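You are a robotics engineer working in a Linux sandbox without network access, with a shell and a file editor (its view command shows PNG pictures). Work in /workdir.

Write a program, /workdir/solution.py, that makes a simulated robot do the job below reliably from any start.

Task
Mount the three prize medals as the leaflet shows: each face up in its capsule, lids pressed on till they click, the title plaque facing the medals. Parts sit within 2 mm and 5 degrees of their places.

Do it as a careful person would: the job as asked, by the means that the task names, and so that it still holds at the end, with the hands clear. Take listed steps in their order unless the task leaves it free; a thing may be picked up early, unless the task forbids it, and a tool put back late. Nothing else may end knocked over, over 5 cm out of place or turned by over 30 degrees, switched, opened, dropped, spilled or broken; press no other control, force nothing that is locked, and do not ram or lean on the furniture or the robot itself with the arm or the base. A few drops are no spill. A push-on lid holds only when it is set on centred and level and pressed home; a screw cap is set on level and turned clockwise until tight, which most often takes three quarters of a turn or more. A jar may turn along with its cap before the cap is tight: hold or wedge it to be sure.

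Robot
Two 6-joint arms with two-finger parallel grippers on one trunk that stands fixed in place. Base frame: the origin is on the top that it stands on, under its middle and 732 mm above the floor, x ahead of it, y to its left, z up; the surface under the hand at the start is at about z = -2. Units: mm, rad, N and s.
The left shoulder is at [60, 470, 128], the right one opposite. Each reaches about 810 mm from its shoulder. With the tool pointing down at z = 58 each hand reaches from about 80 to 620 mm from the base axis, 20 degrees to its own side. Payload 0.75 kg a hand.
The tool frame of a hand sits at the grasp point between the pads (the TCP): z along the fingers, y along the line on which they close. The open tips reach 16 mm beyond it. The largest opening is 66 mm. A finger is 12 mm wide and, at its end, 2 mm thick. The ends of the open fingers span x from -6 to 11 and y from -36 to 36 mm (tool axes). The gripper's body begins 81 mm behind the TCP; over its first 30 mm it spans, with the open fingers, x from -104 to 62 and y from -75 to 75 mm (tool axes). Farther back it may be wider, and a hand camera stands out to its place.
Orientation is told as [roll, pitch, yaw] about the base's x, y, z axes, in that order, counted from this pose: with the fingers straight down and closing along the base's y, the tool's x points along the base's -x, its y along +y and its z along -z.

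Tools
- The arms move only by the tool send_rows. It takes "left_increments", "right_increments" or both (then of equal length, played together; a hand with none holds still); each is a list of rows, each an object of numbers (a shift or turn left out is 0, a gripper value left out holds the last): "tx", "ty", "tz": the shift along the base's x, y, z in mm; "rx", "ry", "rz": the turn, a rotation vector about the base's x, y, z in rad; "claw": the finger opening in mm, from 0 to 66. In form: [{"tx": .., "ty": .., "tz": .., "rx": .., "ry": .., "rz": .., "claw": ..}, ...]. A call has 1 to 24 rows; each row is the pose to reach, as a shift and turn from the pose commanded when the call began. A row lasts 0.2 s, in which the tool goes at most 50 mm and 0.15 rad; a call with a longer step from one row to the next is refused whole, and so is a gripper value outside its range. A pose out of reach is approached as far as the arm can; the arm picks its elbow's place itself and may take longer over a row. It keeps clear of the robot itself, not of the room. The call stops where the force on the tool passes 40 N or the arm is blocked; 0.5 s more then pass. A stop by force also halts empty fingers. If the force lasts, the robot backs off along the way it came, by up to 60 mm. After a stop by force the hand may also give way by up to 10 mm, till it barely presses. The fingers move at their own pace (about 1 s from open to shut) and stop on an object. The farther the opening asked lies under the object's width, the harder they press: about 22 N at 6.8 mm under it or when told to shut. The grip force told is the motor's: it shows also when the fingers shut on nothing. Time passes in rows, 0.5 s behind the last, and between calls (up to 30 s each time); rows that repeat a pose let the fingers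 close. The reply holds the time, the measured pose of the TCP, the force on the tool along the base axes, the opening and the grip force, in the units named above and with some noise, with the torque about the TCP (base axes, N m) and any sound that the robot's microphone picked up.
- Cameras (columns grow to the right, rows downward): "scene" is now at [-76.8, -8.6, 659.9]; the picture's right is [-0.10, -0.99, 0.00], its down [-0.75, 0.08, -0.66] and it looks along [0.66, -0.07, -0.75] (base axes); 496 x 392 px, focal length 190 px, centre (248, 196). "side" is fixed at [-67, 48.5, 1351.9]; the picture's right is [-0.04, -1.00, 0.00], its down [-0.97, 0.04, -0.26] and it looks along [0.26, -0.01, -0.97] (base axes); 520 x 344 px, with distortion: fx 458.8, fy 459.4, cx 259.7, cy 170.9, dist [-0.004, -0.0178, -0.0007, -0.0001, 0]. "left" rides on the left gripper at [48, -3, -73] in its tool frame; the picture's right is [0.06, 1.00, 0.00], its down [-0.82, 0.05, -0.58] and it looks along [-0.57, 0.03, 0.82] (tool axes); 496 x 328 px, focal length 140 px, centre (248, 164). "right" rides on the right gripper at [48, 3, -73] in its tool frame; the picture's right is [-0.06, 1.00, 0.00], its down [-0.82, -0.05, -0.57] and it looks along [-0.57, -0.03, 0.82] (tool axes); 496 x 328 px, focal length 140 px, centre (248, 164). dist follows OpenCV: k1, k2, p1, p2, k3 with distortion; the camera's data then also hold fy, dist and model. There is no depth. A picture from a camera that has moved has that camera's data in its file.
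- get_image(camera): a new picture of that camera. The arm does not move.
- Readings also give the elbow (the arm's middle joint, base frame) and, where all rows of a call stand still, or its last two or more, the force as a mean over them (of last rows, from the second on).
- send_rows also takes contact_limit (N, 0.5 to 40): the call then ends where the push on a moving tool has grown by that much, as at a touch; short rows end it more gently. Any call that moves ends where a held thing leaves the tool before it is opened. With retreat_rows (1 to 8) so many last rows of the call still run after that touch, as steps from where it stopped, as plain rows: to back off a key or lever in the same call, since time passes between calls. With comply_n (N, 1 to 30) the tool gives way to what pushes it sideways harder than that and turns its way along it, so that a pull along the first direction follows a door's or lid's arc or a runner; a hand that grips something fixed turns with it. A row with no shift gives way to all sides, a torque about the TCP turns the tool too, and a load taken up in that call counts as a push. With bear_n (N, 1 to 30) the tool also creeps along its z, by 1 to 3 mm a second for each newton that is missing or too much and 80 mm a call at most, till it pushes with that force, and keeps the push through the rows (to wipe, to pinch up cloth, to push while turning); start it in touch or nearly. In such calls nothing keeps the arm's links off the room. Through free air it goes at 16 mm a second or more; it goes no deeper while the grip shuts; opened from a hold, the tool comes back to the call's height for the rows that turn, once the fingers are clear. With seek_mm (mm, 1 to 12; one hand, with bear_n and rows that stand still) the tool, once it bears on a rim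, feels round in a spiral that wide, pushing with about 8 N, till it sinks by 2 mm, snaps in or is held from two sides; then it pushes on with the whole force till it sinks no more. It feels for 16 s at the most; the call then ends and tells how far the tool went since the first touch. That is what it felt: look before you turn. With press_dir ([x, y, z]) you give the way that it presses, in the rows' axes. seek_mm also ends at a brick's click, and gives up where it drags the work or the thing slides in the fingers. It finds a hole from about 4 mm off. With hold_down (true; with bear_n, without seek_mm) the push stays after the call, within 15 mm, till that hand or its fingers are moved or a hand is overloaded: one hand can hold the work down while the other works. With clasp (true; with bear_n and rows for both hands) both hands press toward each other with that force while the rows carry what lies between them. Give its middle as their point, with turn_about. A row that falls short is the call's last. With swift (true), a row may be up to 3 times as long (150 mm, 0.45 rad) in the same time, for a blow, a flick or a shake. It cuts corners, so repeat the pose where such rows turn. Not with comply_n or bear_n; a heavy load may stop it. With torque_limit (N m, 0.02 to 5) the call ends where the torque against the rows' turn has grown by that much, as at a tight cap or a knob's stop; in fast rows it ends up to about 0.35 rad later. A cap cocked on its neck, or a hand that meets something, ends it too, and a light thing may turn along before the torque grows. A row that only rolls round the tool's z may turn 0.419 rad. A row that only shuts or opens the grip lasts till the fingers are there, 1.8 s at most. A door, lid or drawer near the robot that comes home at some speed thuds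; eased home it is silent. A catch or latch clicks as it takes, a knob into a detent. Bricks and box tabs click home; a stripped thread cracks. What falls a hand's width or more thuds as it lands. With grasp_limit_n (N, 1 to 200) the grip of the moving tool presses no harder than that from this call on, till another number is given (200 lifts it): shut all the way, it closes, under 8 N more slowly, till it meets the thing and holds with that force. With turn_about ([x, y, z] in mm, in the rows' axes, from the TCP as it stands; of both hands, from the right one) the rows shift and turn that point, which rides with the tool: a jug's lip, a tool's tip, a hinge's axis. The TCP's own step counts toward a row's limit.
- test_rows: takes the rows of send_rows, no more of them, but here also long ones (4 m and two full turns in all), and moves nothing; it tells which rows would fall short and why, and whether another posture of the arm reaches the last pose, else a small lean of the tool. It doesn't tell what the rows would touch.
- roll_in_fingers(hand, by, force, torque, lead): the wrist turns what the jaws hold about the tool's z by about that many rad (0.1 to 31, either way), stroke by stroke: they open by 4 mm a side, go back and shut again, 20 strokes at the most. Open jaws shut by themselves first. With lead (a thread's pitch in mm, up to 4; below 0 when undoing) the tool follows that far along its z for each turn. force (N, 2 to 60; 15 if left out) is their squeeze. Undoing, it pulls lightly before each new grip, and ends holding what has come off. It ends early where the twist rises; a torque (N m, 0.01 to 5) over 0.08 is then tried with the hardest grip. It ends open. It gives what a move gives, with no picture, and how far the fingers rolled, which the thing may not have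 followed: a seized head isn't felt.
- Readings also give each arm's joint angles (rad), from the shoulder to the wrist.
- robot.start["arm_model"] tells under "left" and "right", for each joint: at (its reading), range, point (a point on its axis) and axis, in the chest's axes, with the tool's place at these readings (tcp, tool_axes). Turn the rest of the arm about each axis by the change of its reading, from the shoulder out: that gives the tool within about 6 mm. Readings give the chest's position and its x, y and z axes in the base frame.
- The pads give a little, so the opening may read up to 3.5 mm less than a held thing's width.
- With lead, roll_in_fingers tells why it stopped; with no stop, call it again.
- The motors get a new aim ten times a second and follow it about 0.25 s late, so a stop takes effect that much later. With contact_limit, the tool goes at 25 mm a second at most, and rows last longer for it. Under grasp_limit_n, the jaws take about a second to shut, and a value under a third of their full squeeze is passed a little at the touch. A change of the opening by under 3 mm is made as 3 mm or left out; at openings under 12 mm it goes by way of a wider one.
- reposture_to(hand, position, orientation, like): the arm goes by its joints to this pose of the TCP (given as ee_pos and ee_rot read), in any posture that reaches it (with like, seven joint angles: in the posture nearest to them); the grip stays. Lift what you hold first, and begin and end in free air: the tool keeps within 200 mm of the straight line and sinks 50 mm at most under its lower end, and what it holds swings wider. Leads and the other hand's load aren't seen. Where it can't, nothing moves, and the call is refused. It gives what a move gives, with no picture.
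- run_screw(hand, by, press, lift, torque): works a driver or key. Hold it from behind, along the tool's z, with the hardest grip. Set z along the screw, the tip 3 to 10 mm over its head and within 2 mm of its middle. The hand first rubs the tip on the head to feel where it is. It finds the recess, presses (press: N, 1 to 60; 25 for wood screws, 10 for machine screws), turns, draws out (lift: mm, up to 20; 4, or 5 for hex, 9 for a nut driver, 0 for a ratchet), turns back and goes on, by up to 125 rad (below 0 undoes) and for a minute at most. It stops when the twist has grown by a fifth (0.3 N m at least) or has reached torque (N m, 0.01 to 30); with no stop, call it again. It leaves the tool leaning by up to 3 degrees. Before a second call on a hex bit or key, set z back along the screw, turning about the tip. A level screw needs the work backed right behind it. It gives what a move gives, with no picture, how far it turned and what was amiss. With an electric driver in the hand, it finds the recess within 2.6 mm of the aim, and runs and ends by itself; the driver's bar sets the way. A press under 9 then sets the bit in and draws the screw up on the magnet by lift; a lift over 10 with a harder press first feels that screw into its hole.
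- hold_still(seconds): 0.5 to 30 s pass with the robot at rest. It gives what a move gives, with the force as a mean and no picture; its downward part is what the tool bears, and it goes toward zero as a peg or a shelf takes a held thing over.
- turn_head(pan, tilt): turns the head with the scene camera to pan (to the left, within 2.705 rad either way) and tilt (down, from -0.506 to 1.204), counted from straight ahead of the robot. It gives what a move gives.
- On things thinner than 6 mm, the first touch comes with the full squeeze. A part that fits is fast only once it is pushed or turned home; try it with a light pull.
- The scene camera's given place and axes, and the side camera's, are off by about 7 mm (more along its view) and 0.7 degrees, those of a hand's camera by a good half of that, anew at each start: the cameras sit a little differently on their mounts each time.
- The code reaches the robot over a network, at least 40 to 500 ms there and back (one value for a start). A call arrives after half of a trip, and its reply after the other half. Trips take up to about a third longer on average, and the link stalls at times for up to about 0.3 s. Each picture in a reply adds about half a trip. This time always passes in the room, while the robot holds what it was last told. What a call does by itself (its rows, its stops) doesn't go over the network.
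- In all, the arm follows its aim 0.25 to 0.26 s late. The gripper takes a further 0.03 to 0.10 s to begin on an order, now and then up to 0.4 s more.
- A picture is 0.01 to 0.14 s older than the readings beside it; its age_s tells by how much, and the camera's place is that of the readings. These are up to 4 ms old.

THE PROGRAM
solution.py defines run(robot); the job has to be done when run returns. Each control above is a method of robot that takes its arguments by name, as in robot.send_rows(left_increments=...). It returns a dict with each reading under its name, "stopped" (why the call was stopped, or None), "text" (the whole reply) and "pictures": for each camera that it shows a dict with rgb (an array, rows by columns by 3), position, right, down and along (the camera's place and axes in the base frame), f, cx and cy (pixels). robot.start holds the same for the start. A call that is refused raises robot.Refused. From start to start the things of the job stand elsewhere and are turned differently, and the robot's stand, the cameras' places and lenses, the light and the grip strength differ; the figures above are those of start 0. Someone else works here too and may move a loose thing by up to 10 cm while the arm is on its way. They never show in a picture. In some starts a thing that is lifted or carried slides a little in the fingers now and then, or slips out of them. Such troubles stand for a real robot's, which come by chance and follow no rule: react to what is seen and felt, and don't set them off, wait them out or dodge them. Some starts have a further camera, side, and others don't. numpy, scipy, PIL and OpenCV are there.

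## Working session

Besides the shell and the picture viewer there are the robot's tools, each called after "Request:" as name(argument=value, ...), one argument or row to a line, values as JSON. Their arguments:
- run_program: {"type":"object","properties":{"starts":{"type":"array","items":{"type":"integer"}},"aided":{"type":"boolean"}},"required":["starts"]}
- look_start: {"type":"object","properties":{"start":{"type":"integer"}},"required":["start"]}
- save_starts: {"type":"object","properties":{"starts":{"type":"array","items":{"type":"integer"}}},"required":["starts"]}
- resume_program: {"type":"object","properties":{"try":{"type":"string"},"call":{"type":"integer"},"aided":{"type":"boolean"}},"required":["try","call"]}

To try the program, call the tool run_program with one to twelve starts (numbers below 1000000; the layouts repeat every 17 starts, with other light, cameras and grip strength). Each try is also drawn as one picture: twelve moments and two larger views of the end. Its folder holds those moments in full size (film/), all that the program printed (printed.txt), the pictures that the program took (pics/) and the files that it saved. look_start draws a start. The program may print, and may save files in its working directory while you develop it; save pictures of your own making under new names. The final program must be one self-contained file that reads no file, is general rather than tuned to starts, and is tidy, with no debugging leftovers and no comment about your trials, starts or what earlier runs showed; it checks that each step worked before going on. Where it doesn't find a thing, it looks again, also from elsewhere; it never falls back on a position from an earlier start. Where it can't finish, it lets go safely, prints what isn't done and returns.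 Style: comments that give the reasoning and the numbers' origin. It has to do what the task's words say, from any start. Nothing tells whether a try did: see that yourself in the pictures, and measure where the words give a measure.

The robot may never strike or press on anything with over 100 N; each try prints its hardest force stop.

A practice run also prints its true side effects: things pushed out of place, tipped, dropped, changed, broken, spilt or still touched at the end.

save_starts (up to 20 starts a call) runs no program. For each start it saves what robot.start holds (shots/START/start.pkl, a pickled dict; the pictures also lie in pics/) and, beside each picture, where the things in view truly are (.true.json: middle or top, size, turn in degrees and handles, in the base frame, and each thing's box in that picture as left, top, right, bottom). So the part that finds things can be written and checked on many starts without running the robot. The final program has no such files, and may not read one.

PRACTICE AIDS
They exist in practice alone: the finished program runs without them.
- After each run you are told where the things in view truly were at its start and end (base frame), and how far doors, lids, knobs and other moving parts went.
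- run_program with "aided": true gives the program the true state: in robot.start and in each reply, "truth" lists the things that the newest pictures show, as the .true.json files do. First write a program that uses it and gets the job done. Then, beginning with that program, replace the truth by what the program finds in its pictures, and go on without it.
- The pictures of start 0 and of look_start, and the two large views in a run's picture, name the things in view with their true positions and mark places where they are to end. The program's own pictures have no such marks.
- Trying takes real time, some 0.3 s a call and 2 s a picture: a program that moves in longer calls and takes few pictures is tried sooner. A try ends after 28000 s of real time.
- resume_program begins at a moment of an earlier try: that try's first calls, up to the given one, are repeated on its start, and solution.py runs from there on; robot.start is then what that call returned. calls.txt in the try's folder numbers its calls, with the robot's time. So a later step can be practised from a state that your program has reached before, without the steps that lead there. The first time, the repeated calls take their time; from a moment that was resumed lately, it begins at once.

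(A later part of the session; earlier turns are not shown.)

```bash
cd /workdir && ls && cat mk.sh fin.py t_flip.py && wc -l p?_*.py
```

```text
arm0.py
arm1.py
ba.py
ba2.py
ba3.py
ba4.py
by.py
cal.py
cl.py
dev.py
e.py
ed.py
em.py
f.sh
fa.py
face_large.npy
face_medium.npy
face_small.npy
faces0.pkl
faces1.pkl
faces2.pkl
faces3.pkl
fb.py
fin.py
fing.pkl
fing.py
id.py
kin.py
mk.sh
mont.py
nt.sh
o1.txt
o2.txt
old
ov.py
p1_geom.py
p2_vision.py
p3_arm.py
p4_job.py
pics
rec.py
res.py
runs
sh.py
shots
solution.py
st.py
st2.py
start0
t.py
t2.py
t3.py
t4.py
t5.py
t6.py
t7.py
t8.py
t9.py
t_flip.py
t_run.py
tab.pkl
tr.py
v
x1.py
x2.py
x3.py
x4.py
x5.py
x6.py
cat p1_geom.py p2_vision.py p3_arm.py p4_job.py "$@" rec.py > solution.py
# builds the final solution.py (no dev hooks)
import re
s='\n\n'.join(open(f).read().strip('\n')+'\n' for f in ('p1_geom.py','p2_vision.py','p3_arm.py','p4_job.py'))
s=''.join(l for l in s.splitlines(True) if not l.rstrip().endswith('#D'))
open('solution.py','w').write(s)
for i,l in enumerate(s.split('\n'),1):
    if len(l)>120: print(i,len(l),l.strip())
print(len(s.split('\n')),'lines'); compile(s,'s','exec'); assert not re.search(r'\b(note|keep|versus)\(',s)


def _only_medals(self):
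    for part in self.parts:
        if part.kind == 'cup': part.pose0, part.seated = part.pose, False
    class Done(Exception): pass
    def stop(arm): raise Done
    plan = self.plan
    def plan2(part, failed):
        if part.face_down is False: raise Done
        return plan(part, failed)
    self.plan = plan2
    self.seat = lambda part: (np.r_[SOCKETS[part.size], 27.7], 33)
    for part in self.parts:
        if part.kind == 'medal':
            part.face_down = True
            try: self.attempt(part)
            except Done: note('DONE', part.name, part.flips, *versus(self, part))
Job.mount_all = _only_medals
  122 p1_geom.py
  414 p2_vision.py
  294 p3_arm.py
  762 p4_job.py
 1592 total
```

```bash
cd /workdir && cat p4_job.py | head -420
```

```text
class Job:
    """The leaflet's steps: cups into the sockets, medals into the cups, lids on, plaque into the slot."""

    # How far the fingertips reach down a part's side. On a medal they must leave
    # enough of its 5 mm free for it to enter the cup before they meet the rim.
    OVERLAP = {"cup": 7.0, "lid": 5.0, "medal": 3.2, "capsule": 6.5, "plaque": 12.0}
    # As a part enters its seat: by how many mm one edge leads the middle, and keeps off the wall.
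    SLANT = {"cup": 2.5, "lid": 2.5, "medal": 2.5, "capsule": 2.8, "plaque": 5.0}
    CLEAR = {"cup": 1.3, "lid": -1.3, "medal": 1.2, "capsule": 1.3, "plaque": 4.0}
    FLIP_LEANS = (0.6, -0.45)  # rad, either way: the gripper's body stays 30 mm over the tips
    GRIP = 12  # N: gentle on the thin capsules; the metal parts get the full squeeze
    TRAVEL_Z = 72.0  # empty fingertips clear the stand's load (48 mm) here
    # What stands round the board, kept clear of with a margin: x and y range, height.
    NEIGHBOURS = (((210, 500, 223, 465), 70), ((300, 500, 223, 465), 115), ((210, 500, -445, -285), 120),
                  ((-50, 130, 490, 700), 160), ((-50, 130, -700, -490), 160))
    # Parts in plain view score 0.25 to 0.38. Chance matches stay under 0.26 in a few views and
    # under 0.18 in many. When nothing better turns up, a weaker match is worth a close look.
    STRONG, FAIR, WEAK = 0.26, 0.18, 0.11

    def __init__(self, robot):
        self.robot = robot
        self.arms = [Arm(robot, "left"), Arm(robot, "right")]
        self.parts = [Disc(kind, size) for kind in ("cup", "medal", "lid", "capsule")
                      for size in ("large", "small", "medium")]
        self.parts.append(Plaque())
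        self.clicks = 0

    def of_kind(self, kind, part):
        return next(other for other in self.parts if (other.kind, other.size) == (kind, part.size))

    def known(self, *ignored):
        return [part for part in self.parts if part.pose is not None and part not in ignored]

    # ---- Seeing ----

    def look(self, arm):
        view = arm.picture()
        if arm.part:
            arm.part.pose = arm.tool(view.q) @ arm.held
        arm.locate(view, [part.hull(part.pose) for part in self.known()])
        return view

    def calibrate(self):
        """Find the stand, learn each arm's errors from views of it, and find the parts in the same views."""
        for arm in self.arms:
            arm.sync(arm.rest)
            arm.parked = True
        for pan, slope in ((None, None), (0.0, 0.85), (0.2, 0.95), (-0.2, 0.75)):
            if pan is not None:
                self.robot.turn_head(pan=pan, tilt=slope)
            stand, share = find_stand(View(self.robot.get_image(camera="scene")["pictures"]["scene"]))
            note('stand', share)  #D
            if share > 0.5:
                break
        else:
            raise Trouble("the stand is not to be seen")
        survey = []
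        for arm in self.arms:
            arm.base, views = inv(stand), []
            self.call(arm)
            for x, y, z, yaw in ((-45, 190, 170, 0), (30, 110, 90, -0.8), (40, 100, 80, 0.4),
                                 (55, 210, 170, 0), (150, 215, 170, 0)):
                arm.move(hand((x, arm.sign * y, z), arm.sign * yaw), claw=66)
                views.append(arm.picture())
            arm.fit_mount(views)
            for view in views + views[:1]:
                arm.locate(view)
            note(arm.side, arm.state[:6] * 57.3, arm.state[16:19], [v.info for v in views])  #D
            if sum(view.located for view in views) < 3:
                raise Trouble("the hand's camera does not find the stand")
            survey, stand = survey + views, inv(arm.frame(arm.state))
        for v in survey: keep('survey', v)  #D
        self.find(survey, [part for part in self.parts if part.kind != "capsule"], self.FAIR)

    def support(self, points):
        """The height of what a part would come to lie on."""
        tops = [np.where(part.distance(points - part.pose[:3, 3]) < 0, part.pose[2, 3] + part.height, TABLE_Z)
                for part in self.known() if part.seated]
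        return np.max(tops + [ground(points)], 0)

    def vacant(self, part, places):
        """Whether the part could be at each place: beside the known parts, or on one but off its middle."""
        room = 0.6 * part.width / 2 + 2
        apart = [np.where(places[:, 2] > other.pose[2, 3] + 4, norm(places[:, :2] - other.pose[:2, 3], axis=1) > 5,
                          other.distance(apply(inv(other.pose), places)) > room) for other in self.known(part)]
        return np.all(apart + [np.ones(len(places))], 0)

    def candidates(self, part, views):
        """The four best matches of a part as (value, part, fit). Places where it was sought in vain count less."""
        poses = part.resting(self.support)
        scores = part.match(views, poses) * self.vacant(part, poses[:, :3, 3])
        for _ in range(4):
            guess = poses[scores.argmax()]
            near = sorted((view for view in views if view.sees(view.project(guess[None, :3, 3]))[0]),
                          key=lambda view: norm(view.camera[:3, 3] - guess[:3, 3]))[:3]
            if near:
                fit = part.fit(near, guess, (4, 4, *part.LOOSE), (3, 2, 2))
                doubt = 0.03 * sum(norm(place[:2] - guess[:2, 3]) < 12 for place in part.missed_at)
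                if tilt(guess) == 0 and tilt(fit.pose) < 0.08 and abs(fit.x[2]) < 3:  # flat on what is under it
                    fit.pose = level(np.r_[fit.pose[:2, 3], guess[2, 3]], heading(fit.pose))
                if fit.share > 0.4:
                    yield scores.max() + fit.strength - doubt, part, fit
            scores[norm(poses[:, :2, 3] - guess[:2, 3], axis=1) < 20] = 0

    def find(self, views, parts, least):
        """Give the missing parts their poses. Their rings are much alike, so the best matches choose first."""
        while parts:
            matches = [match for part in parts for match in self.candidates(part, views)]
            for value, part, fit in sorted(matches, key=lambda match: -match[0]):
                if part.pose is None and value > least and self.vacant(part, fit.pose[None, :3, 3])[0]:
                    part.pose = fit.pose
                    note('found', part.name, value, fit.share, *versus(self, part))  #D
            missing = [part for part in parts if part.pose is None]
            parts = missing if len(missing) < len(parts) else []

    def search(self, part):
        """Look for a missing part from where the hand is, from above, then from lower down and farther out."""
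        views, part.fell, part.face_down = [], False, None
        for spots in ((), ((-45, 190, 170), (55, 210, 170), (150, 215, 170)),
                      ((-90, 120, 120), (20, 80, 120), (110, 110, 120),
                       (150, 280, 130), (40, 300, 130), (-60, 290, 130))):
            for arm in sorted(self.arms, key=lambda arm: arm.parked)[:2 if spots else 1]:
                self.call(arm)
                arm.rise(self.TRAVEL_Z)
                for tool in [hand((x, arm.sign * y, z), 0) for x, y, z in spots] or [shifted(arm.tool(), 10 * UP)]:
                    if self.effort(arm, tool, 66, []) < 6 and arm.keeps_clear(tool):
                        arm.move(tool, claw=66)
                        views.append(self.look(arm))
                        keep('search', views[-1])  #D
                missing = [other for other in self.parts
                           if other is part or other.pose is None and not other.seated and other.kind != "capsule"]
                self.find(views, missing, self.FAIR if len(views) > 5 else self.STRONG)
                if part.pose is not None:
                    return
        if part.handled and part.kind != "cup":  # in its own seat it hardly shows, so that is felt for once more
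            part.pose, part.fell, part.handled = level(self.seat(part)[0]), True, False
            return
        self.find(views, [part], self.WEAK)
        if part.pose is None:
            raise Hopeless("it is not to be found")

    def measure(self, part, views, spread, reaches):
        """Refit a part at rest. One that lies flat has the height of what it lies on."""
        fit = part.fit(views, part.pose, (spread, spread, *part.LOOSE), reaches)
        x, y, z = fit.pose[:3, 3]
        support = min((TABLE_Z, 0.0, PEG_Z, FLOOR_Z, FELT_Z), key=lambda height: abs(height - z))
        note('  free fit', fit.pose[:3, 3], tilt(fit.pose) * 57.3, fit.share)  #D
        if tilt(fit.pose) < 0.08 and abs(support - z) < 2.2:
            guess = level((x, y, support), heading(fit.pose))
            fit = part.fit(views, guess, (1.5, 1.5, 0.3, 0.003, 0.003, part.LOOSE[3]), (2, 2))
        note('  measure', fit.share, fit.hits, *versus(self, part, fit.pose), views[-1].info)  #D
        keep('measure', views[-1], rim(part, fit.pose, views[-1]), name=part.name, fit=fit.pose)  #D
        if fit.share < 0.4:
            part.missed_at.append(part.pose[:3, 3])
            part.pose = None
            raise Trouble("it is not where it was")
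        part.pose = fit.pose

    def check_hold(self, arm):
        """The pads give, so a held part reads up to 3.5 mm narrower than it is."""
        if not arm.part.width - 3.6 < arm.width < arm.part.width + 1.5:
            raise Trouble("it is not in the fingers")

    def measure_held(self, arm):
        """Refit the part in the fingers."""
        self.check_hold(arm)
        part, view = arm.part, self.look(arm)
        if part.kind == "lid":  # the cup's rim shows through it and looks like its own
            cup = self.of_kind("cup", part)
            view.hide(view.project(cup.hull(cup.pose)), 1)
        pivot = UP * (part.height - self.OVERLAP[part.kind] / 2)
        placed = part.in_fingers(view, view.tool @ arm.held, arm.grip_yaw, pivot)
        before = arm.held  #D
        if placed is not None:
            arm.held = inv(view.tool) @ placed
        part.pose = view.tool @ arm.held
        note('  held', arm.held[:3, 3], 'd', gap(before, arm.held)[[0, 2, 4]] * (1, 1, 57.3), placed is not None, *versus(self, part), view.info)  #D
        keep('held', view, rim(part, part.pose, view))  #D

    # ---- Planning ----

    def relief(self, points, ignored, room=5):
        """The height of whatever lies under the points, with some room round the parts."""
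        heights = [ground(points)] + [np.where(inside(box, points), top, TABLE_Z) for box, top in self.NEIGHBOURS]
        # The leaflet leans back by 20 degrees. Its foot is 185 mm or more behind the stand, and behind the parts.
        foot = max([185] + [part.hull(part.pose)[:, 0].max() for part in self.known() if part.pose[1, 3] < 245])
        heights.append(np.where(abs(points[:, 1] + 30) < 255, (points[:, 0] - foot) / 0.364 + TABLE_Z, TABLE_Z))
        for part in self.known(*ignored):
            beside = part.distance(apply(inv(part.pose), np.c_[points[:, :2], np.full(len(points), part.pose[2, 3])]))
            rack = 7 * (part.kind == "plaque" and not part.seated)
            beside -= part.height * np.sin(tilt(part.pose)) + rack
            heights.append(np.where(beside < room, part.hull(part.pose)[:, 2].max(), TABLE_Z))
        return np.max(heights, 0)

    def free(self, place, part):
        """Whether there is room for a part and the open fingers at a place."""
        around = np.vstack([ring(16) * share * (part.radius + 15) for share in (0.3, 0.65, 1)])
        return self.relief(place + around, [part]).max() <= place[2]

    def effort(self, arm, tool, opening, ignored):
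        """How awkward a pose of the hand is; 1 is as bad as one more handing over."""
        try:
            q = arm.joints(tool)
        except Trouble:
            return np.inf
        fingers = [(x, side * (opening / 2 + y), z) for side in (1, -1) for x, y, z in
                   ((-1.5, 0, 15.5), (8, 0, 15.5), (-1.5, 2.3, 15.5), (8, 2.3, 15.5), (3, 4, 11), (-4, 6.5, 5),
                    (10, 6.5, 5), (-11, 2, -10), (14, 14, -10), (-15, 25, -40), (15, 25, -40),
                    (-20, 42, -60), (0, 42, -60), (20, 42, -60))]
        body = [(x, side * y, -75) for side in (1, -1) for x, y in
                ((-110, 28), (-70, 28), (68, 22), (28, 80), (0, 80), (-28, 80))]
        points = apply(tool, fingers + body)
        # The hand comes down some millimetres off its aim, so near misses count too, the nearer the more.
        scatter, weights = np.vstack([(0, 0, 0), ring(8) * 2, ring(8) * 4.5]), np.repeat((2, 0.4, 0.2), (1, 8, 8))
        heights = self.relief((points + scatter[:, None]).reshape(-1, 3), ignored, 0).reshape(len(scatter), -1)
        clashes = np.maximum((heights + 0.8 - points[:, 2]).max(1), 0)
        mast = max(45 - norm((points - arm.frame(arm.state)[:3, 3])[:, :2], axis=1).min(), 0)  # on the base's origin
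        stretch = max(1.3 - q[2], 0) / 0.45  # with the elbow straighter than 0.85 rad the tool rests millimetres off
        return (np.minimum(clashes, 1) @ weights + clashes[0] / 2 + mast / 5 + stretch ** 2
                + (tilt(tool @ pose(DOWN)) / 0.6) ** 2 + (q[5] / 2.5) ** 2)

    def opening(self, arm, part, grasp):
        """The effort of a grasp and the fingers' opening for it: wide where there is room."""
        return min((self.effort(arm, part.pose @ grasp, opening, [part]) + extra, opening)
                   for opening, extra in ((np.clip(part.width + 14, 30, 66), 0), (part.width + 7, 0.6)))

    def grasp(self, part, yaw, lean):
        """The tool's pose in the part's frame. It leans about the middle of what the pads cover.

        A medal is so thin that this has to be near the tips' lower corner, or that would meet the board.
        """
        half, corner = self.OVERLAP[part.kind] / 2, np.clip(4.5 * lean, -2.7, 2.7) * (part.kind == "medal")
        return hand((0, 0, part.height - half), yaw, lean) @ pose(position=(-corner, 0, half))

    def seat(self, part):
        """Where a part belongs, and the height at which it enters there."""
        if part.kind == "plaque":
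            return np.r_[SLOT, FLOOR_Z], SLOT_Z
        if part.kind in ("cup", "capsule"):
            return np.r_[SOCKETS[part.size], FLOOR_Z], FELT_Z
        cup = self.of_kind("cup", part)
        return np.r_[cup.pose[:2, 3], FLOOR_Z + FOAM], FLOOR_Z + cup.height

    def entry(self, part, yaw, spin):
        """The part's pose as it meets its seat, and the way to slide it then.

        The parts have only 0.6 mm to spare all round, less than the arm's scatter. So
        the edge nearest the robot goes in first, well clear of the wall, and is slid
        to the wall before the rest follows. A lid's edge is outside its cup's wall.
        """
        seat, mouth = self.seat(part)
        ahead = turn((spin + yaw) * UP)[:, 0]
        clear = ahead * self.CLEAR[part.kind]
        rotation = turn(np.cross(ahead, UP) * self.SLANT[part.kind] / part.radius) @ turn(spin * UP)
        return pose(rotation, np.r_[seat[:2], mouth + self.SLANT[part.kind]] + clear), -2 * clear

    def best_entry(self, arm, part, grasp, yaw):
        """The least effort of setting a part into its seat, with the yaw and spin for that entry.

        Medals and plaque keep their turn. The plaque may go in with either end first.
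        """
        facing = arm.bearing(self.seat(part)[0]) - yaw
        ways = {"medal": [(yaw, 0.0)], "plaque": [(yaw, 0.0), (yaw + np.pi, 0.0)]}.get(
            part.kind, [(yaw, facing + spin) for spin in (0, -0.5, 0.5)])
        ignored = [other for other in self.parts if other.size == part.size]
        tools = [shifted(self.entry(part, *way)[0], -5 * UP) @ grasp for way in ways]
        return min((self.effort(arm, tool, part.width + 6, ignored), *way) for tool, way in zip(tools, ways))

    def best_sweep(self, arm, medal):
        """The least effort of drawing a medal over the board's near edge, with the tool's first and last pose."""
        options = [(np.inf, None, None)]
        height = 0.87 * medal.radius + TABLE_Z / 2  # leaning by 60 degrees, it reaches half way down the board's side
        for y in range(-270, 271, 20):
            places = [np.array([BOARD[0] + x, y, 0]) for x in (-medal.radius - 5, medal.radius + 15)]
            if all(self.free(place, medal) for place in places):
                tools = [hand(place + height * UP, 0, self.FLIP_LEANS[1]) for place in places]
                effort = max(self.effort(arm, tool, medal.width + 6, [medal]) for tool in tools)
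                options.append((effort + abs(y) / 200, *tools))
        return min(options, key=lambda option: option[0])

    def plan(self, part, failed):
        """Choose arm, yaw and lean of the grasp, unlike the failed ones, and whether it goes straight to the seat."""
        options = []
        detour = {"medal": 7.0 if part.face_down else 4.0, "plaque": np.inf}.get(part.kind, 1.0)
        if tilt(part.pose) < 0.05 and norm(part.pose[:2, 3] - (-128, 0)) < 110:
            detour += 3  # it lies where both arms reach it already
        leans = (-0.25, 0.0, 0.12, 0.25, 0.37)
        if part.face_down or tilt(part.pose) > 0.2 or part.pose[0, 3] > 142:  # there leaflet and machines are near
            leans += (-0.5, 0.5, 0.6, 0.8, 1.0, 1.15)
        for arm in self.arms:
            bearing = arm.bearing(part.pose[:3, 3]) - heading(part.pose)
            yaws = bearing + np.arange(-7, 8) * 0.25 if isinstance(part, Disc) else [-arm.sign * np.pi / 2]
            for lean in leans:
                onward = None
                if part.face_down:
                    onward = self.best_sweep(arm, part)[0] if lean == self.FLIP_LEANS[0] else np.inf
                for yaw in yaws:
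                    grasp = self.grasp(part, yaw, lean)
                    cost = self.opening(arm, part, grasp)[0]
                    if cost == np.inf:
                        continue
                    cost += sum(other is arm and norm(gap(tool, part.pose @ grasp)[3:]) < 0.3 for other, tool in failed)
                    if onward is None or part.kind == "medal" and not part.face_down:
                        onward = self.best_entry(arm, part, grasp, yaw)[0]
                    options += [(cost + onward + (lean / 0.45) ** 2, arm, yaw, lean, True),
                                (cost + detour + 0.2 + (lean / 0.9) ** 2, arm, yaw, lean, False)]
        for cost, arm, yaw, lean, direct in sorted(options, key=lambda option: option[0]):
            if cost < 25 and arm.keeps_clear(part.pose @ self.grasp(part, yaw, lean)):
                note('PLAN', part.name, cost, arm.side, 'yaw', (yaw + heading(part.pose)) * 57.3, 'lean', lean, 'direct', direct)  #D
                return arm, yaw, lean, direct
        raise Hopeless("neither hand can take it")

    # ---- Handling ----

    def call(self, arm):
        """Only one arm is over the board at a time."""
        for other in self.arms:
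            if other is not arm:
                other.park()

    def pick(self, arm, part, yaw, lean):
        grasp, planned = self.grasp(part, yaw, lean), part.pose
        self.call(arm)
        arm.rise(self.TRAVEL_Z)
        target = part.pose @ grasp
        arm.move(shifted(target, (self.TRAVEL_Z - apply(target, TIPS)[2]) * UP), claw=66)
        first = self.look(arm)
        self.measure(part, [first], 4, (8, 4, 2, 2))
        over = self.OVERLAP[part.kind] + 4  # the tips are 4 mm over the part here
        arm.move(shifted(part.pose @ grasp, (over + 8) * UP), claw=self.opening(arm, part, grasp)[1], speed=22)
        arm.trim[:] = 0
        arm.settle(shifted(part.pose @ grasp, over * UP), 8, 1.0)
        grazing = lean > 0.7  # the closest view tells most, unless the hand leans so far that it shows the part edge on
        self.measure(part, [first] * grazing + [self.look(arm)], 2, (6, 4, 2, 2))
        change = gap(planned, part.pose)
        if norm(change[:3]) > 12 or norm(change[3:]) > 0.25:
            raise Trouble("it lies otherwise than planned")
        depth = 0.6 if part.kind == "medal" else 1.2
        for attempt in range(8):
            arm.settle(part.pose @ grasp, over + 4, 0.6)
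            view = self.look(arm)
            fit = part.fit([view], part.pose, (1.5, 1.5, 0.3, 0.005, 0.005, part.LOOSE[3] / 3), (3, 2, 2))
            if not grazing:
                if fit.share < 0.4:
                    raise Trouble("it does not show between the fingers")
                part.pose = fit.pose
            error = apply(inv(part.pose) @ view.tool, TIPS) - apply(grasp, TIPS)
            note('  pre', fit.x[:3], fit.share, 'err', error, 'miss', arm.miss * 1e3, 'trim', arm.trim * 1e3)  #D
            keep('pre', view, rim(part, part.pose, view))  #D
            if error[2] > 1 and arm.force[2] > 6.5:  # friction alone reads up to 4 N after a descent
                raise Trouble("a finger lands on something")
            slack = 1 + attempt / 6
            if abs(error[2]) < depth * slack and norm(error[:2]) < 1.5 * slack:
                break
        else:
            raise Trouble("the hand does not come to rest round it")
        arm.part, arm.held, arm.grip_yaw, part.handled = part, inv(grasp), yaw, True
        arm.grip(0, 200 if part.kind in ("medal", "plaque") else self.GRIP)
        note('  grip', arm.width, 'jump', gap(view.tool, arm.tool())[:3])  #D
        free = gap(arm.held, inv(arm.tool()) @ part.pose) * (1, 0, 1, 0, 1, 0)  # the pads set the other three
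        arm.held = pose(turn(free[3:]) @ arm.held[:3, :3], arm.held[:3, 3] + free[:3])
        self.check_hold(arm)
        arm.move(shifted(arm.tool(), 25 * UP), speed=12)
        self.measure_held(arm)

    def carry(self, arm, target):
        """To 14 mm over the target, and no higher on the way than needed: a part that slips falls less far."""
        part, start = arm.part, arm.tool()
        hulls = [part.hull(tool @ arm.held) for tool in (start, target)]
        sweep = np.vstack([hulls[0] + (hulls[1] - hulls[0]) * share for share in np.linspace(0, 1, 60)])
        height = self.relief(sweep, [part]).max() + 12
        lifts = [max(height - hull[:, 2].min(), least) for hull, least in zip(hulls, (0, 14))]
        arm.move(shifted(start, lifts[0] * UP), shifted(target, lifts[1] * UP), shifted(target, 14 * UP), speed=24)
        self.measure_held(arm)

    def release(self, arm):
        """Open a little, with the weight off the tips, and leave straight up."""
        part = arm.part
        arm.grip(min(66, part.width + 6), ease=0.5)
        arm.part = None
        self.touched()
        arm.move(shifted(arm.tool(), 14 * UP), speed=8)
        arm.move(shifted(arm.tool(), max(self.TRAVEL_Z - apply(arm.tool(), TIPS)[2], 15) * UP), claw=66)

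    def put_down(self, arm):
        """Lay the part before the board, where both arms reach it. Metal shows only on the board, so it goes there."""
        part = arm.part
        other = self.arms[arm is self.arms[0]]
        axis = arm.held[:3, 2]
        lean = np.clip(np.arctan2(-axis[0], -axis[2]), -0.15, 0.45)
        options, places = [], [(-128, y, TABLE_Z) for y in range(-100, 101, 25)]
        if part.kind in ("medal", "plaque"):
            places = [(x, y, 0.0) for x in range(-20, 131, 30) for y in range(-255, 256, 30)]
        for place in np.array(places):
            if not self.free(place, part):
                continue
            tool = hand(place + UP * part.height, arm.bearing(place), lean)
            onward = self.effort(other, hand(place + UP * part.height, other.bearing(place), 0.1), 66, [part])
            options.append((self.effort(arm, tool, 66, [part]) + min(onward, 5) + abs(place[1]) / 1000, tool))
        if not options:
            raise Trouble("there is no room to put it down")
        target, floor = min(options, key=lambda option: option[0])[1], places[0][2]

        def clearance(tool):
            return part.hull(tool @ arm.held)[:, 2].min() - floor

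        self.carry(arm, shifted(target, -clearance(target) * UP))
        arm.move(shifted(target, (4 - clearance(target)) * UP), speed=12)
        self.measure_held(arm)
        arm.sink(clearance(arm.tool()) + 1.5)
        placed = arm.tool() @ arm.held
        self.release(arm)
        part.pose = level(np.r_[placed[:2, 3], floor], heading(placed))
        self.measure(part, [self.look(arm)], 4, (8, 4, 2, 2))

    def turn_over(self, arm):
        """Turn the held medal by 60 degrees with the wrist, and by the rest between the pads.
```

```bash
cd /workdir && sed -n 420,762p p4_job.py
```

```text
        For that it is drawn onto the board so low that its lower edge catches on the board's side.
        """
        medal = arm.part
        effort, start, end = self.best_sweep(arm, medal)
        if effort > 10:
            raise Trouble("there is no room to turn it over")
        self.carry(arm, start)
        arm.grip(0, 6)
        arm.move(start, speed=8)
        note('  flip', apply(arm.tool(), TIPS), arm.width, 'F', arm.force); keep('flip', self.look(arm)); note('  ', *versus(self, medal))  #D
        arm.move(end, speed=5)
        note('  flip', apply(arm.tool(), TIPS), arm.width, 'F', arm.force); keep('flip', self.look(arm)); note('  ', *versus(self, medal))  #D
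        self.release(arm)
        medal.pose, medal.flips = None, medal.flips + 1

    def hover(self, arm, goal, held, height, limits=(0.8, 0.8, 0.06, 9)):
        """Bring a pose that rides on the hand to rest over the goal, so that sinking takes it there.

        limits are the errors in x, y, lean and yaw that will do. Returns the way left down.
        """
        arm.trim[:] = 0
        for attempt in range(9):
            line = arm.sink_line(goal[:3, 3])
            arm.settle(shifted(goal, -height * line) @ inv(held), 8, max(0.8 / (attempt + 1), 0.25))
            view = self.look(arm)
            error = gap(goal, view.tool @ held)
            left = error[2]
            error[:3] += line * left
            if arm.part: keep('hover', view, rim(arm.part, view.tool @ held, view)); note('  hover', error[:2], left, error[3:] * 57.3, *versus(self, arm.part, view.tool @ held), view.info)  #D
            miss = norm(error[[0, 1, 3, 4, 5]] / np.repeat(limits, (1, 1, 2, 1)))
            if miss < 1 + attempt / 10 and abs(left - height) < 3:
                return left
        raise Trouble("the hand does not come to rest over the seat")

    def insert(self, arm):
        """Set the held part into its seat and let go of it."""
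        part = arm.part
        seat, mouth = self.seat(part)
        # The plaque is measured beside the slot, which has its colour. Across the slot, no slant helps it.
        beside, limits = ((25, 0, 0), (0.4, 2.0, 0.04, 0.012)) if part.kind == "plaque" else (0, (0.8, 0.8, 0.06, 9))
        # What the pictures cannot tell is tried out: each new attempt aims a little to another side.
        for aside, back in ((0, 0), (0.6, 0), (-0.6, 0), (0, -0.4), (0, 0.4), (1.2, 0), (-1.2, 0)):
            _, yaw, spin = self.best_entry(arm, part, inv(arm.held), arm.grip_yaw)
            self.carry(arm, shifted(self.entry(part, yaw, spin)[0], beside) @ inv(arm.held))
            _, yaw, spin = self.best_entry(arm, part, inv(arm.held), arm.grip_yaw)  # now that it is measured anew
            goal, slide = self.entry(part, yaw, spin)
            arm.move(shifted(goal, 12 * UP) @ inv(arm.held), speed=15)
            aim = shifted(goal, aside * np.cross(UP, unit(slide)) + back * slide)
            left = self.hover(arm, aim, arm.held, 3, limits)
            if part.kind == "medal":  # it drops the last bit, for the tips must stay off the rim
                arm.sink(min(left + 4.5, arm.tips_z() - mouth - 0.4))
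                arm.slide(slide)
                expected = mouth + 1.5
            else:
                arm.sink(left + self.SLANT[part.kind] + 0.5)
                note('  bite', (arm.tool() @ arm.held)[:3, 3] - goal[:3, 3], 'F', arm.force)  #D
                arm.slide(slide)
                note('  slid', (arm.tool() @ arm.held)[:3, 3] - goal[:3, 3], 'of', slide, 'F', arm.force)  #D
                arm.sink(mouth - seat[2] + 4)
                # With one edge caught a disc gets half way. The plaque is safe once one end is in the slot.
                expected = seat[2] + (0.8 if part.kind == "plaque" else 0.35) * (mouth - seat[2])
            self.check_hold(arm)
            view = self.look(arm)
            part.pose = view.tool @ arm.held
            note('  sunk', part.pose[:3, 3] - seat, 'tips', arm.tips_z(), 'F', arm.force, *versus(self, part)); keep('sunk', view, rim(part, part.pose, view))  #D
            if part.pose[2, 3] < expected:
                self.release(arm)
                part.pose, part.fell = level(seat, spin), True
                return
            arm.move(shifted(arm.tool(), 12 * UP), speed=8)
        raise Trouble("it does not go into its seat")

    def easiest(self, point, opening, yaw=None, twist=0.0):
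        """The arm that gets its empty fingertips to a point most easily, and its tool's pose there."""
        options = []
        for arm, lean in itertools.product(self.arms, (0, 0.12, 0.25)):
            tool = hand(point, arm.bearing(point) + arm.sign * twist if yaw is None else yaw, lean)
            options.append((self.effort(arm, shifted(tool, 3 * UP), opening, self.parts) + arm.parked / 2, arm, tool))
        return min(options, key=lambda option: option[0])[1:]

    def bring(self, point, opening, yaw=None, twist=0.0, within=1.5):
        """Hold empty fingertips over a point. Returns the arm and the way left down."""
        arm, tool = self.easiest(point, opening, yaw, twist)
        self.call(arm)
        far = norm(gap(arm.tool(), tool)[:2]) > 25
        if far:
            arm.rise(self.TRAVEL_Z)
        arm.move(*[shifted(tool, (self.TRAVEL_Z - point[2]) * UP)] * int(far), shifted(tool, 18 * UP), claw=opening)
        return arm, self.hover(arm, tool @ pose(position=TIPS), pose(position=TIPS), 8, (within, within, 9, 9))

    def feel(self, part):
        """Touch the middle of a part's seat from above. Returns the arm, and by how much the top is too high."""
        top = self.seat(part)[0] + (FOAM if part.kind == "cup" else part.height) * UP
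        arm, left = self.bring(top, 14, 0.0 if part.kind == "plaque" else None)
        arm.sink(left + 5)
        self.look(arm)
        note('  touch', arm.tips_z() - top[2], 'F', arm.force, *versus(self, part))  #D
        return arm, arm.tips_z() - top[2]

    def coax(self, part):
        """Close the fingers just over the cup's rim, one way and across, so that what is caught on it drops home."""
        seat, mouth = self.seat(part)
        for twist in (np.pi / 2, 0):
            arm, left = self.bring(np.r_[seat[:2], mouth + 1.8], 66, twist=twist, within=1.0)
            arm.sink(left)
            arm.grip(part.width - 1, 5)
            arm.send([arm.command], 66, grasp_limit_n=200)
            arm.rise(55)

    def centre(self, plaque):
        """Push at the plaque from both ends, so that it drops in if one end rests on the slot's."""
        for side in (1, -1):
            # With the plaque home, the shut fingers' sloping backs touch it from 51 mm off the middle.
            arm, left = self.bring(np.array([SLOT[0], side * 85.0, 38.0]), 0, 0.0, within=2.5)
            arm.sink(left)
            arm.move(shifted(arm.tool(), (SLOT[0], side * 48.0, 38.0) - apply(arm.tool(), TIPS)), speed=4)
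            arm.move(shifted(arm.tool(), (0, side * 12, 0)), speed=8)
            arm.rise(self.TRAVEL_Z)
            self.touched()
            note('  centred', *versus(self, plaque))  #D

    def read_turn(self, medal, placed):
        """By how much a medal is turned, or None if no engraving shows.

        From straight above, the polished face mirrors the black hand and hides its engraving.
        """
        scores, centre = np.zeros(360), np.r_[placed[:2, 3], 50]
        spots = [(45, 20, -0.3), (45, 80, 0), (50, 0, 0), (40, 50, 0)]  # ahead, aside and lean
        tools = {arm: [level(centre, -arm.sign * yaw) @ hand((x, arm.sign * y, 0), 0, lean)
                       for yaw in (0, 1.3) for x, y, lean in spots] for arm in self.arms}
        efforts = {arm: [self.effort(arm, shifted(tool, -8 * UP), 66, []) for tool in tools[arm]] for arm in self.arms}
        for arm in sorted(self.arms, key=lambda arm: min(efforts[arm]) + arm.parked / 2):
            for tool, effort in zip(tools[arm], efforts[arm]):
                # A clear view scores 0.5 to 0.95 at the right turn and under 0.5 elsewhere, the plain back under 0.17.
                if scores.max() < 0.6 ** 3 and effort < 2.8 and arm.keeps_clear(tool):
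                    self.call(arm)
                    arm.rise(centre[2])
                    arm.move(tool, claw=66)
                    view = self.look(arm)
                    seen = placed if medal.seated else medal.fit([view], placed, (3, 3, *medal.LOOSE), (4, 2, 2)).pose
                    one = turn_scores(view, medal, seen)  #D
                    scores += np.maximum(turn_scores(view, medal, seen), 0) ** 3
                    note('  face', arm.side, [t is tool for t in tools[arm]].index(True), (one.argmax() + 180) % 360 - 180, float(one.max()), float(np.roll(one, -one.argmax())[6:-5].max()), *versus(self, medal, seen)); keep('face', view, name=medal.name, fit=seen)  #D
        return wrap(np.radians(scores.argmax())) if scores.max() > 0.38 ** 3 else None

    def straighten(self, capsule):
        """Grip, release and lid each turn a medal by some degrees. Turn its capsule back in the socket."""
        for _ in range(12):
            angle = self.read_turn(self.of_kind("medal", capsule), level(capsule.pose[:3, 3] + FOAM * UP))
            if angle is None:
                print(f"The turn of the {capsule.size} medal could not be checked.")
            if angle is None or abs(angle) < np.radians(2.5):  # half of what the task allows
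                return
            top = capsule.pose[:3, 3] + (capsule.height - self.OVERLAP["lid"]) * UP
            arm, left = self.bring(top, 66, 0.0, within=0.9)
            arm.sink(left)
            arm.grip(0, 6)
            note('  turn', angle * 57.3, arm.width, arm.tips_z() - top[2], *versus(self, capsule))  #D
            arm.slide(np.zeros(3), np.clip(-angle, -0.6, 0.6))
            arm.grip(66)
            arm.rise(50, 8)
            self.touched()
            if not self.stands(capsule):
                capsule.pose = None
                raise Trouble("it has left its socket")
        raise Hopeless("its medal does not come straight")

    def stands(self, part):
        """Whether a cup or capsule stands level in its socket. Where the picture leaves a doubt, it is felt for."""
        seat = self.seat(part)[0]
        arm = min(self.arms, key=lambda arm: arm.parked)
        arm.rise(self.TRAVEL_Z)
        if norm(arm.tool()[:2, 3] - seat[:2]) > 25 or arm.width < 60:
            arm, tool = self.easiest(np.r_[seat[:2], self.TRAVEL_Z], 66)
            self.call(arm)
            arm.move(tool, claw=66)
        view = self.look(arm)
        fit = part.fit([view], level(seat), (1.5, 1.5, *part.LOOSE), (4, 2, 2))
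        note('  verify', fit.share, fit.x[:3], *versus(self, part, fit.pose), view.info)  #D
        keep('verify', view, rim(part, fit.pose, view), name=part.name)  #D
        part.pose = part.fit([view], level(seat), (0.6, 0.6, 0.3, 0.002, 0.002, 0.001), (2, 2)).pose
        if fit.share > 0.5 and tilt(fit.pose) < 0.06 and norm(fit.x[:3]) < 2.2:
            return True
        if fit.share < 0.35:
            return False
        arm, excess = self.feel(part)
        arm.rise(arm.tips_z() + 18, 10)
        return abs(excess) < 1.7

    def touched(self):
        for arm in self.arms:
            arm.allow_shift()

    def press(self, arm):
        """Press on the lid under the fingertips, harder and harder, till it clicks."""
        touch = arm.q
        for force in range(6, 40, 4):
            if self.clicked() or norm(arm.force) > 32:  # the robot itself stops at 40 N
                break
            arm.push(touch, force)
            note('  press', force, arm.force)  #D
        arm.push(touch, 0)
        self.touched()

    def clicked(self):
        return sum(arm.clicks for arm in self.arms) > self.clicks

    def sits(self, part):
        """Whether a part sits in its seat, a lid with its click.

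        Seated it feels within 1 mm of its height, caught on the rim 3 mm too high, and an empty seat 5 mm too low.
        """
        if part.kind in ("cup", "capsule"):
            if not self.stands(part):
                part.pose = None
                return False
            if part.kind == "capsule":
                self.straighten(part)
            return True
        part.pose = level(self.seat(part)[0])
        for attempt in range(4):  # the outlines of the others merge with their seats', so they are felt for
            if attempt:
                (self.centre if part.kind == "plaque" else self.coax)(part)
            arm, excess = self.feel(part)
            home = -3 < excess < 1.7
            if home and part.kind == "lid":
                self.press(arm)
            arm.rise(arm.tips_z() + 18, 10)
            if self.clicked() if part.kind == "lid" else home:
                return True
            if excess <= -3:
                part.pose = None
                return False
        if home:
            raise Hopeless("it does not click")
        part.pose, part.fell = shifted(part.pose, excess * UP), False  # it is stuck there, and is taken up anew
        return False

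    def recover(self):
        """Take command again after a stop. Returns the arm that still holds a part, if one does."""
        if any(arm.command is None for arm in self.arms):
            for arm in sorted(self.arms, key=lambda arm: arm.command is not None):
                arm.regain()
        for arm in self.arms:
            if arm.part:
                part, arm.part.pose = arm.part, arm.tool() @ arm.held
                try:
                    self.check_hold(arm)
                    return arm
                except Trouble:
                    arm.part, part.fell = None, True
                    arm.rise(self.TRAVEL_Z)
                    arm.grip(66)
        return None

    def close_up(self, capsule):
        """Once its lid has clicked, the three parts are one."""
        for part in self.parts:
            if part.size == capsule.size:
                part.pose = None
        capsule.pose, capsule.fell = level(self.seat(capsule)[0]), True

    def mount(self, part):
        """Whatever goes wrong, the next round starts from where the part then is."""
        self.clicks = sum(arm.clicks for arm in self.arms)
        failed, refusals = [], 0
        for _ in range(24):
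            try:
                arm = self.recover()
                if arm and refusals == 2:  # a fresh grasp may do better
                    refusals = 0
                    self.put_down(arm)
                elif arm:
                    refusals += 1
                    (self.turn_over if part.face_down else self.insert)(arm)
                elif part.pose is None:
                    self.search(part)
                elif norm(part.pose[:2, 3] - self.seat(part)[0][:2]) < 12 and part.fell:
                    part.seated = self.sits(part)
                    if part.seated:
                        if part.kind == "lid":
                            self.close_up(self.of_kind("capsule", part))
                        return
                elif part.fell:
                    part.pose = None
                elif part.kind == "medal" and part.face_down is None:  # if neither side can be read, it ends as it lay
                    part.face_down = self.read_turn(part, part.pose) is None and part.flips < 4
                else:
                    arm, yaw, lean, direct = self.plan(part, failed)
                    failed.append((arm, part.pose @ self.grasp(part, yaw, lean)))
                    self.pick(arm, part, yaw, lean)
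                    failed, refusals = [], 0
                    if not direct:
                        self.put_down(arm)
            except (Trouble, self.robot.Refused) as trouble:
                note('TROUBLE', part.name, repr(trouble))  #D
                continue
        raise Hopeless("every try has failed")

    def let_go(self):
        """Empty the hands safely and take them clear."""
        for _ in range(3):
            try:
                arm = self.recover()
                if arm:
                    self.put_down(arm)
                for arm in self.arms:
                    arm.park()
                return
            except (Trouble, self.robot.Refused):
                continue

    def attempt(self, part):
        """Mount a part. If that fails, the rest of the job is still worth doing."""
        try:
            self.mount(part)
        except Hopeless as reason:
            note('HOPELESS', part.name, repr(reason))  #D
            print(f"{part.name}: {reason}")
            self.let_go()

    def mount_all(self):
        for index, part in enumerate(self.parts):
            if all(other.seated for other in self.parts[:index] if other.size == part.size):
                self.attempt(part)
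        for part in self.parts:  # the later steps may have disturbed a capsule
            if part.kind == "capsule" and part.seated and not self.stands(part):
                part.pose, part.seated = None, False
                self.attempt(part)


def run(robot):
    job = Job(robot)
    robot.job = job  #D
    try:
        job.calibrate()
        job.mount_all()
    except (Trouble, robot.Refused) as trouble:
        print("Stopped:", trouble)
    job.let_go()
    missing = [part.name for part in job.parts if not part.seated]
    print("Not done: " + ", ".join(missing) if missing else "All three medals and the plaque are mounted.")
```

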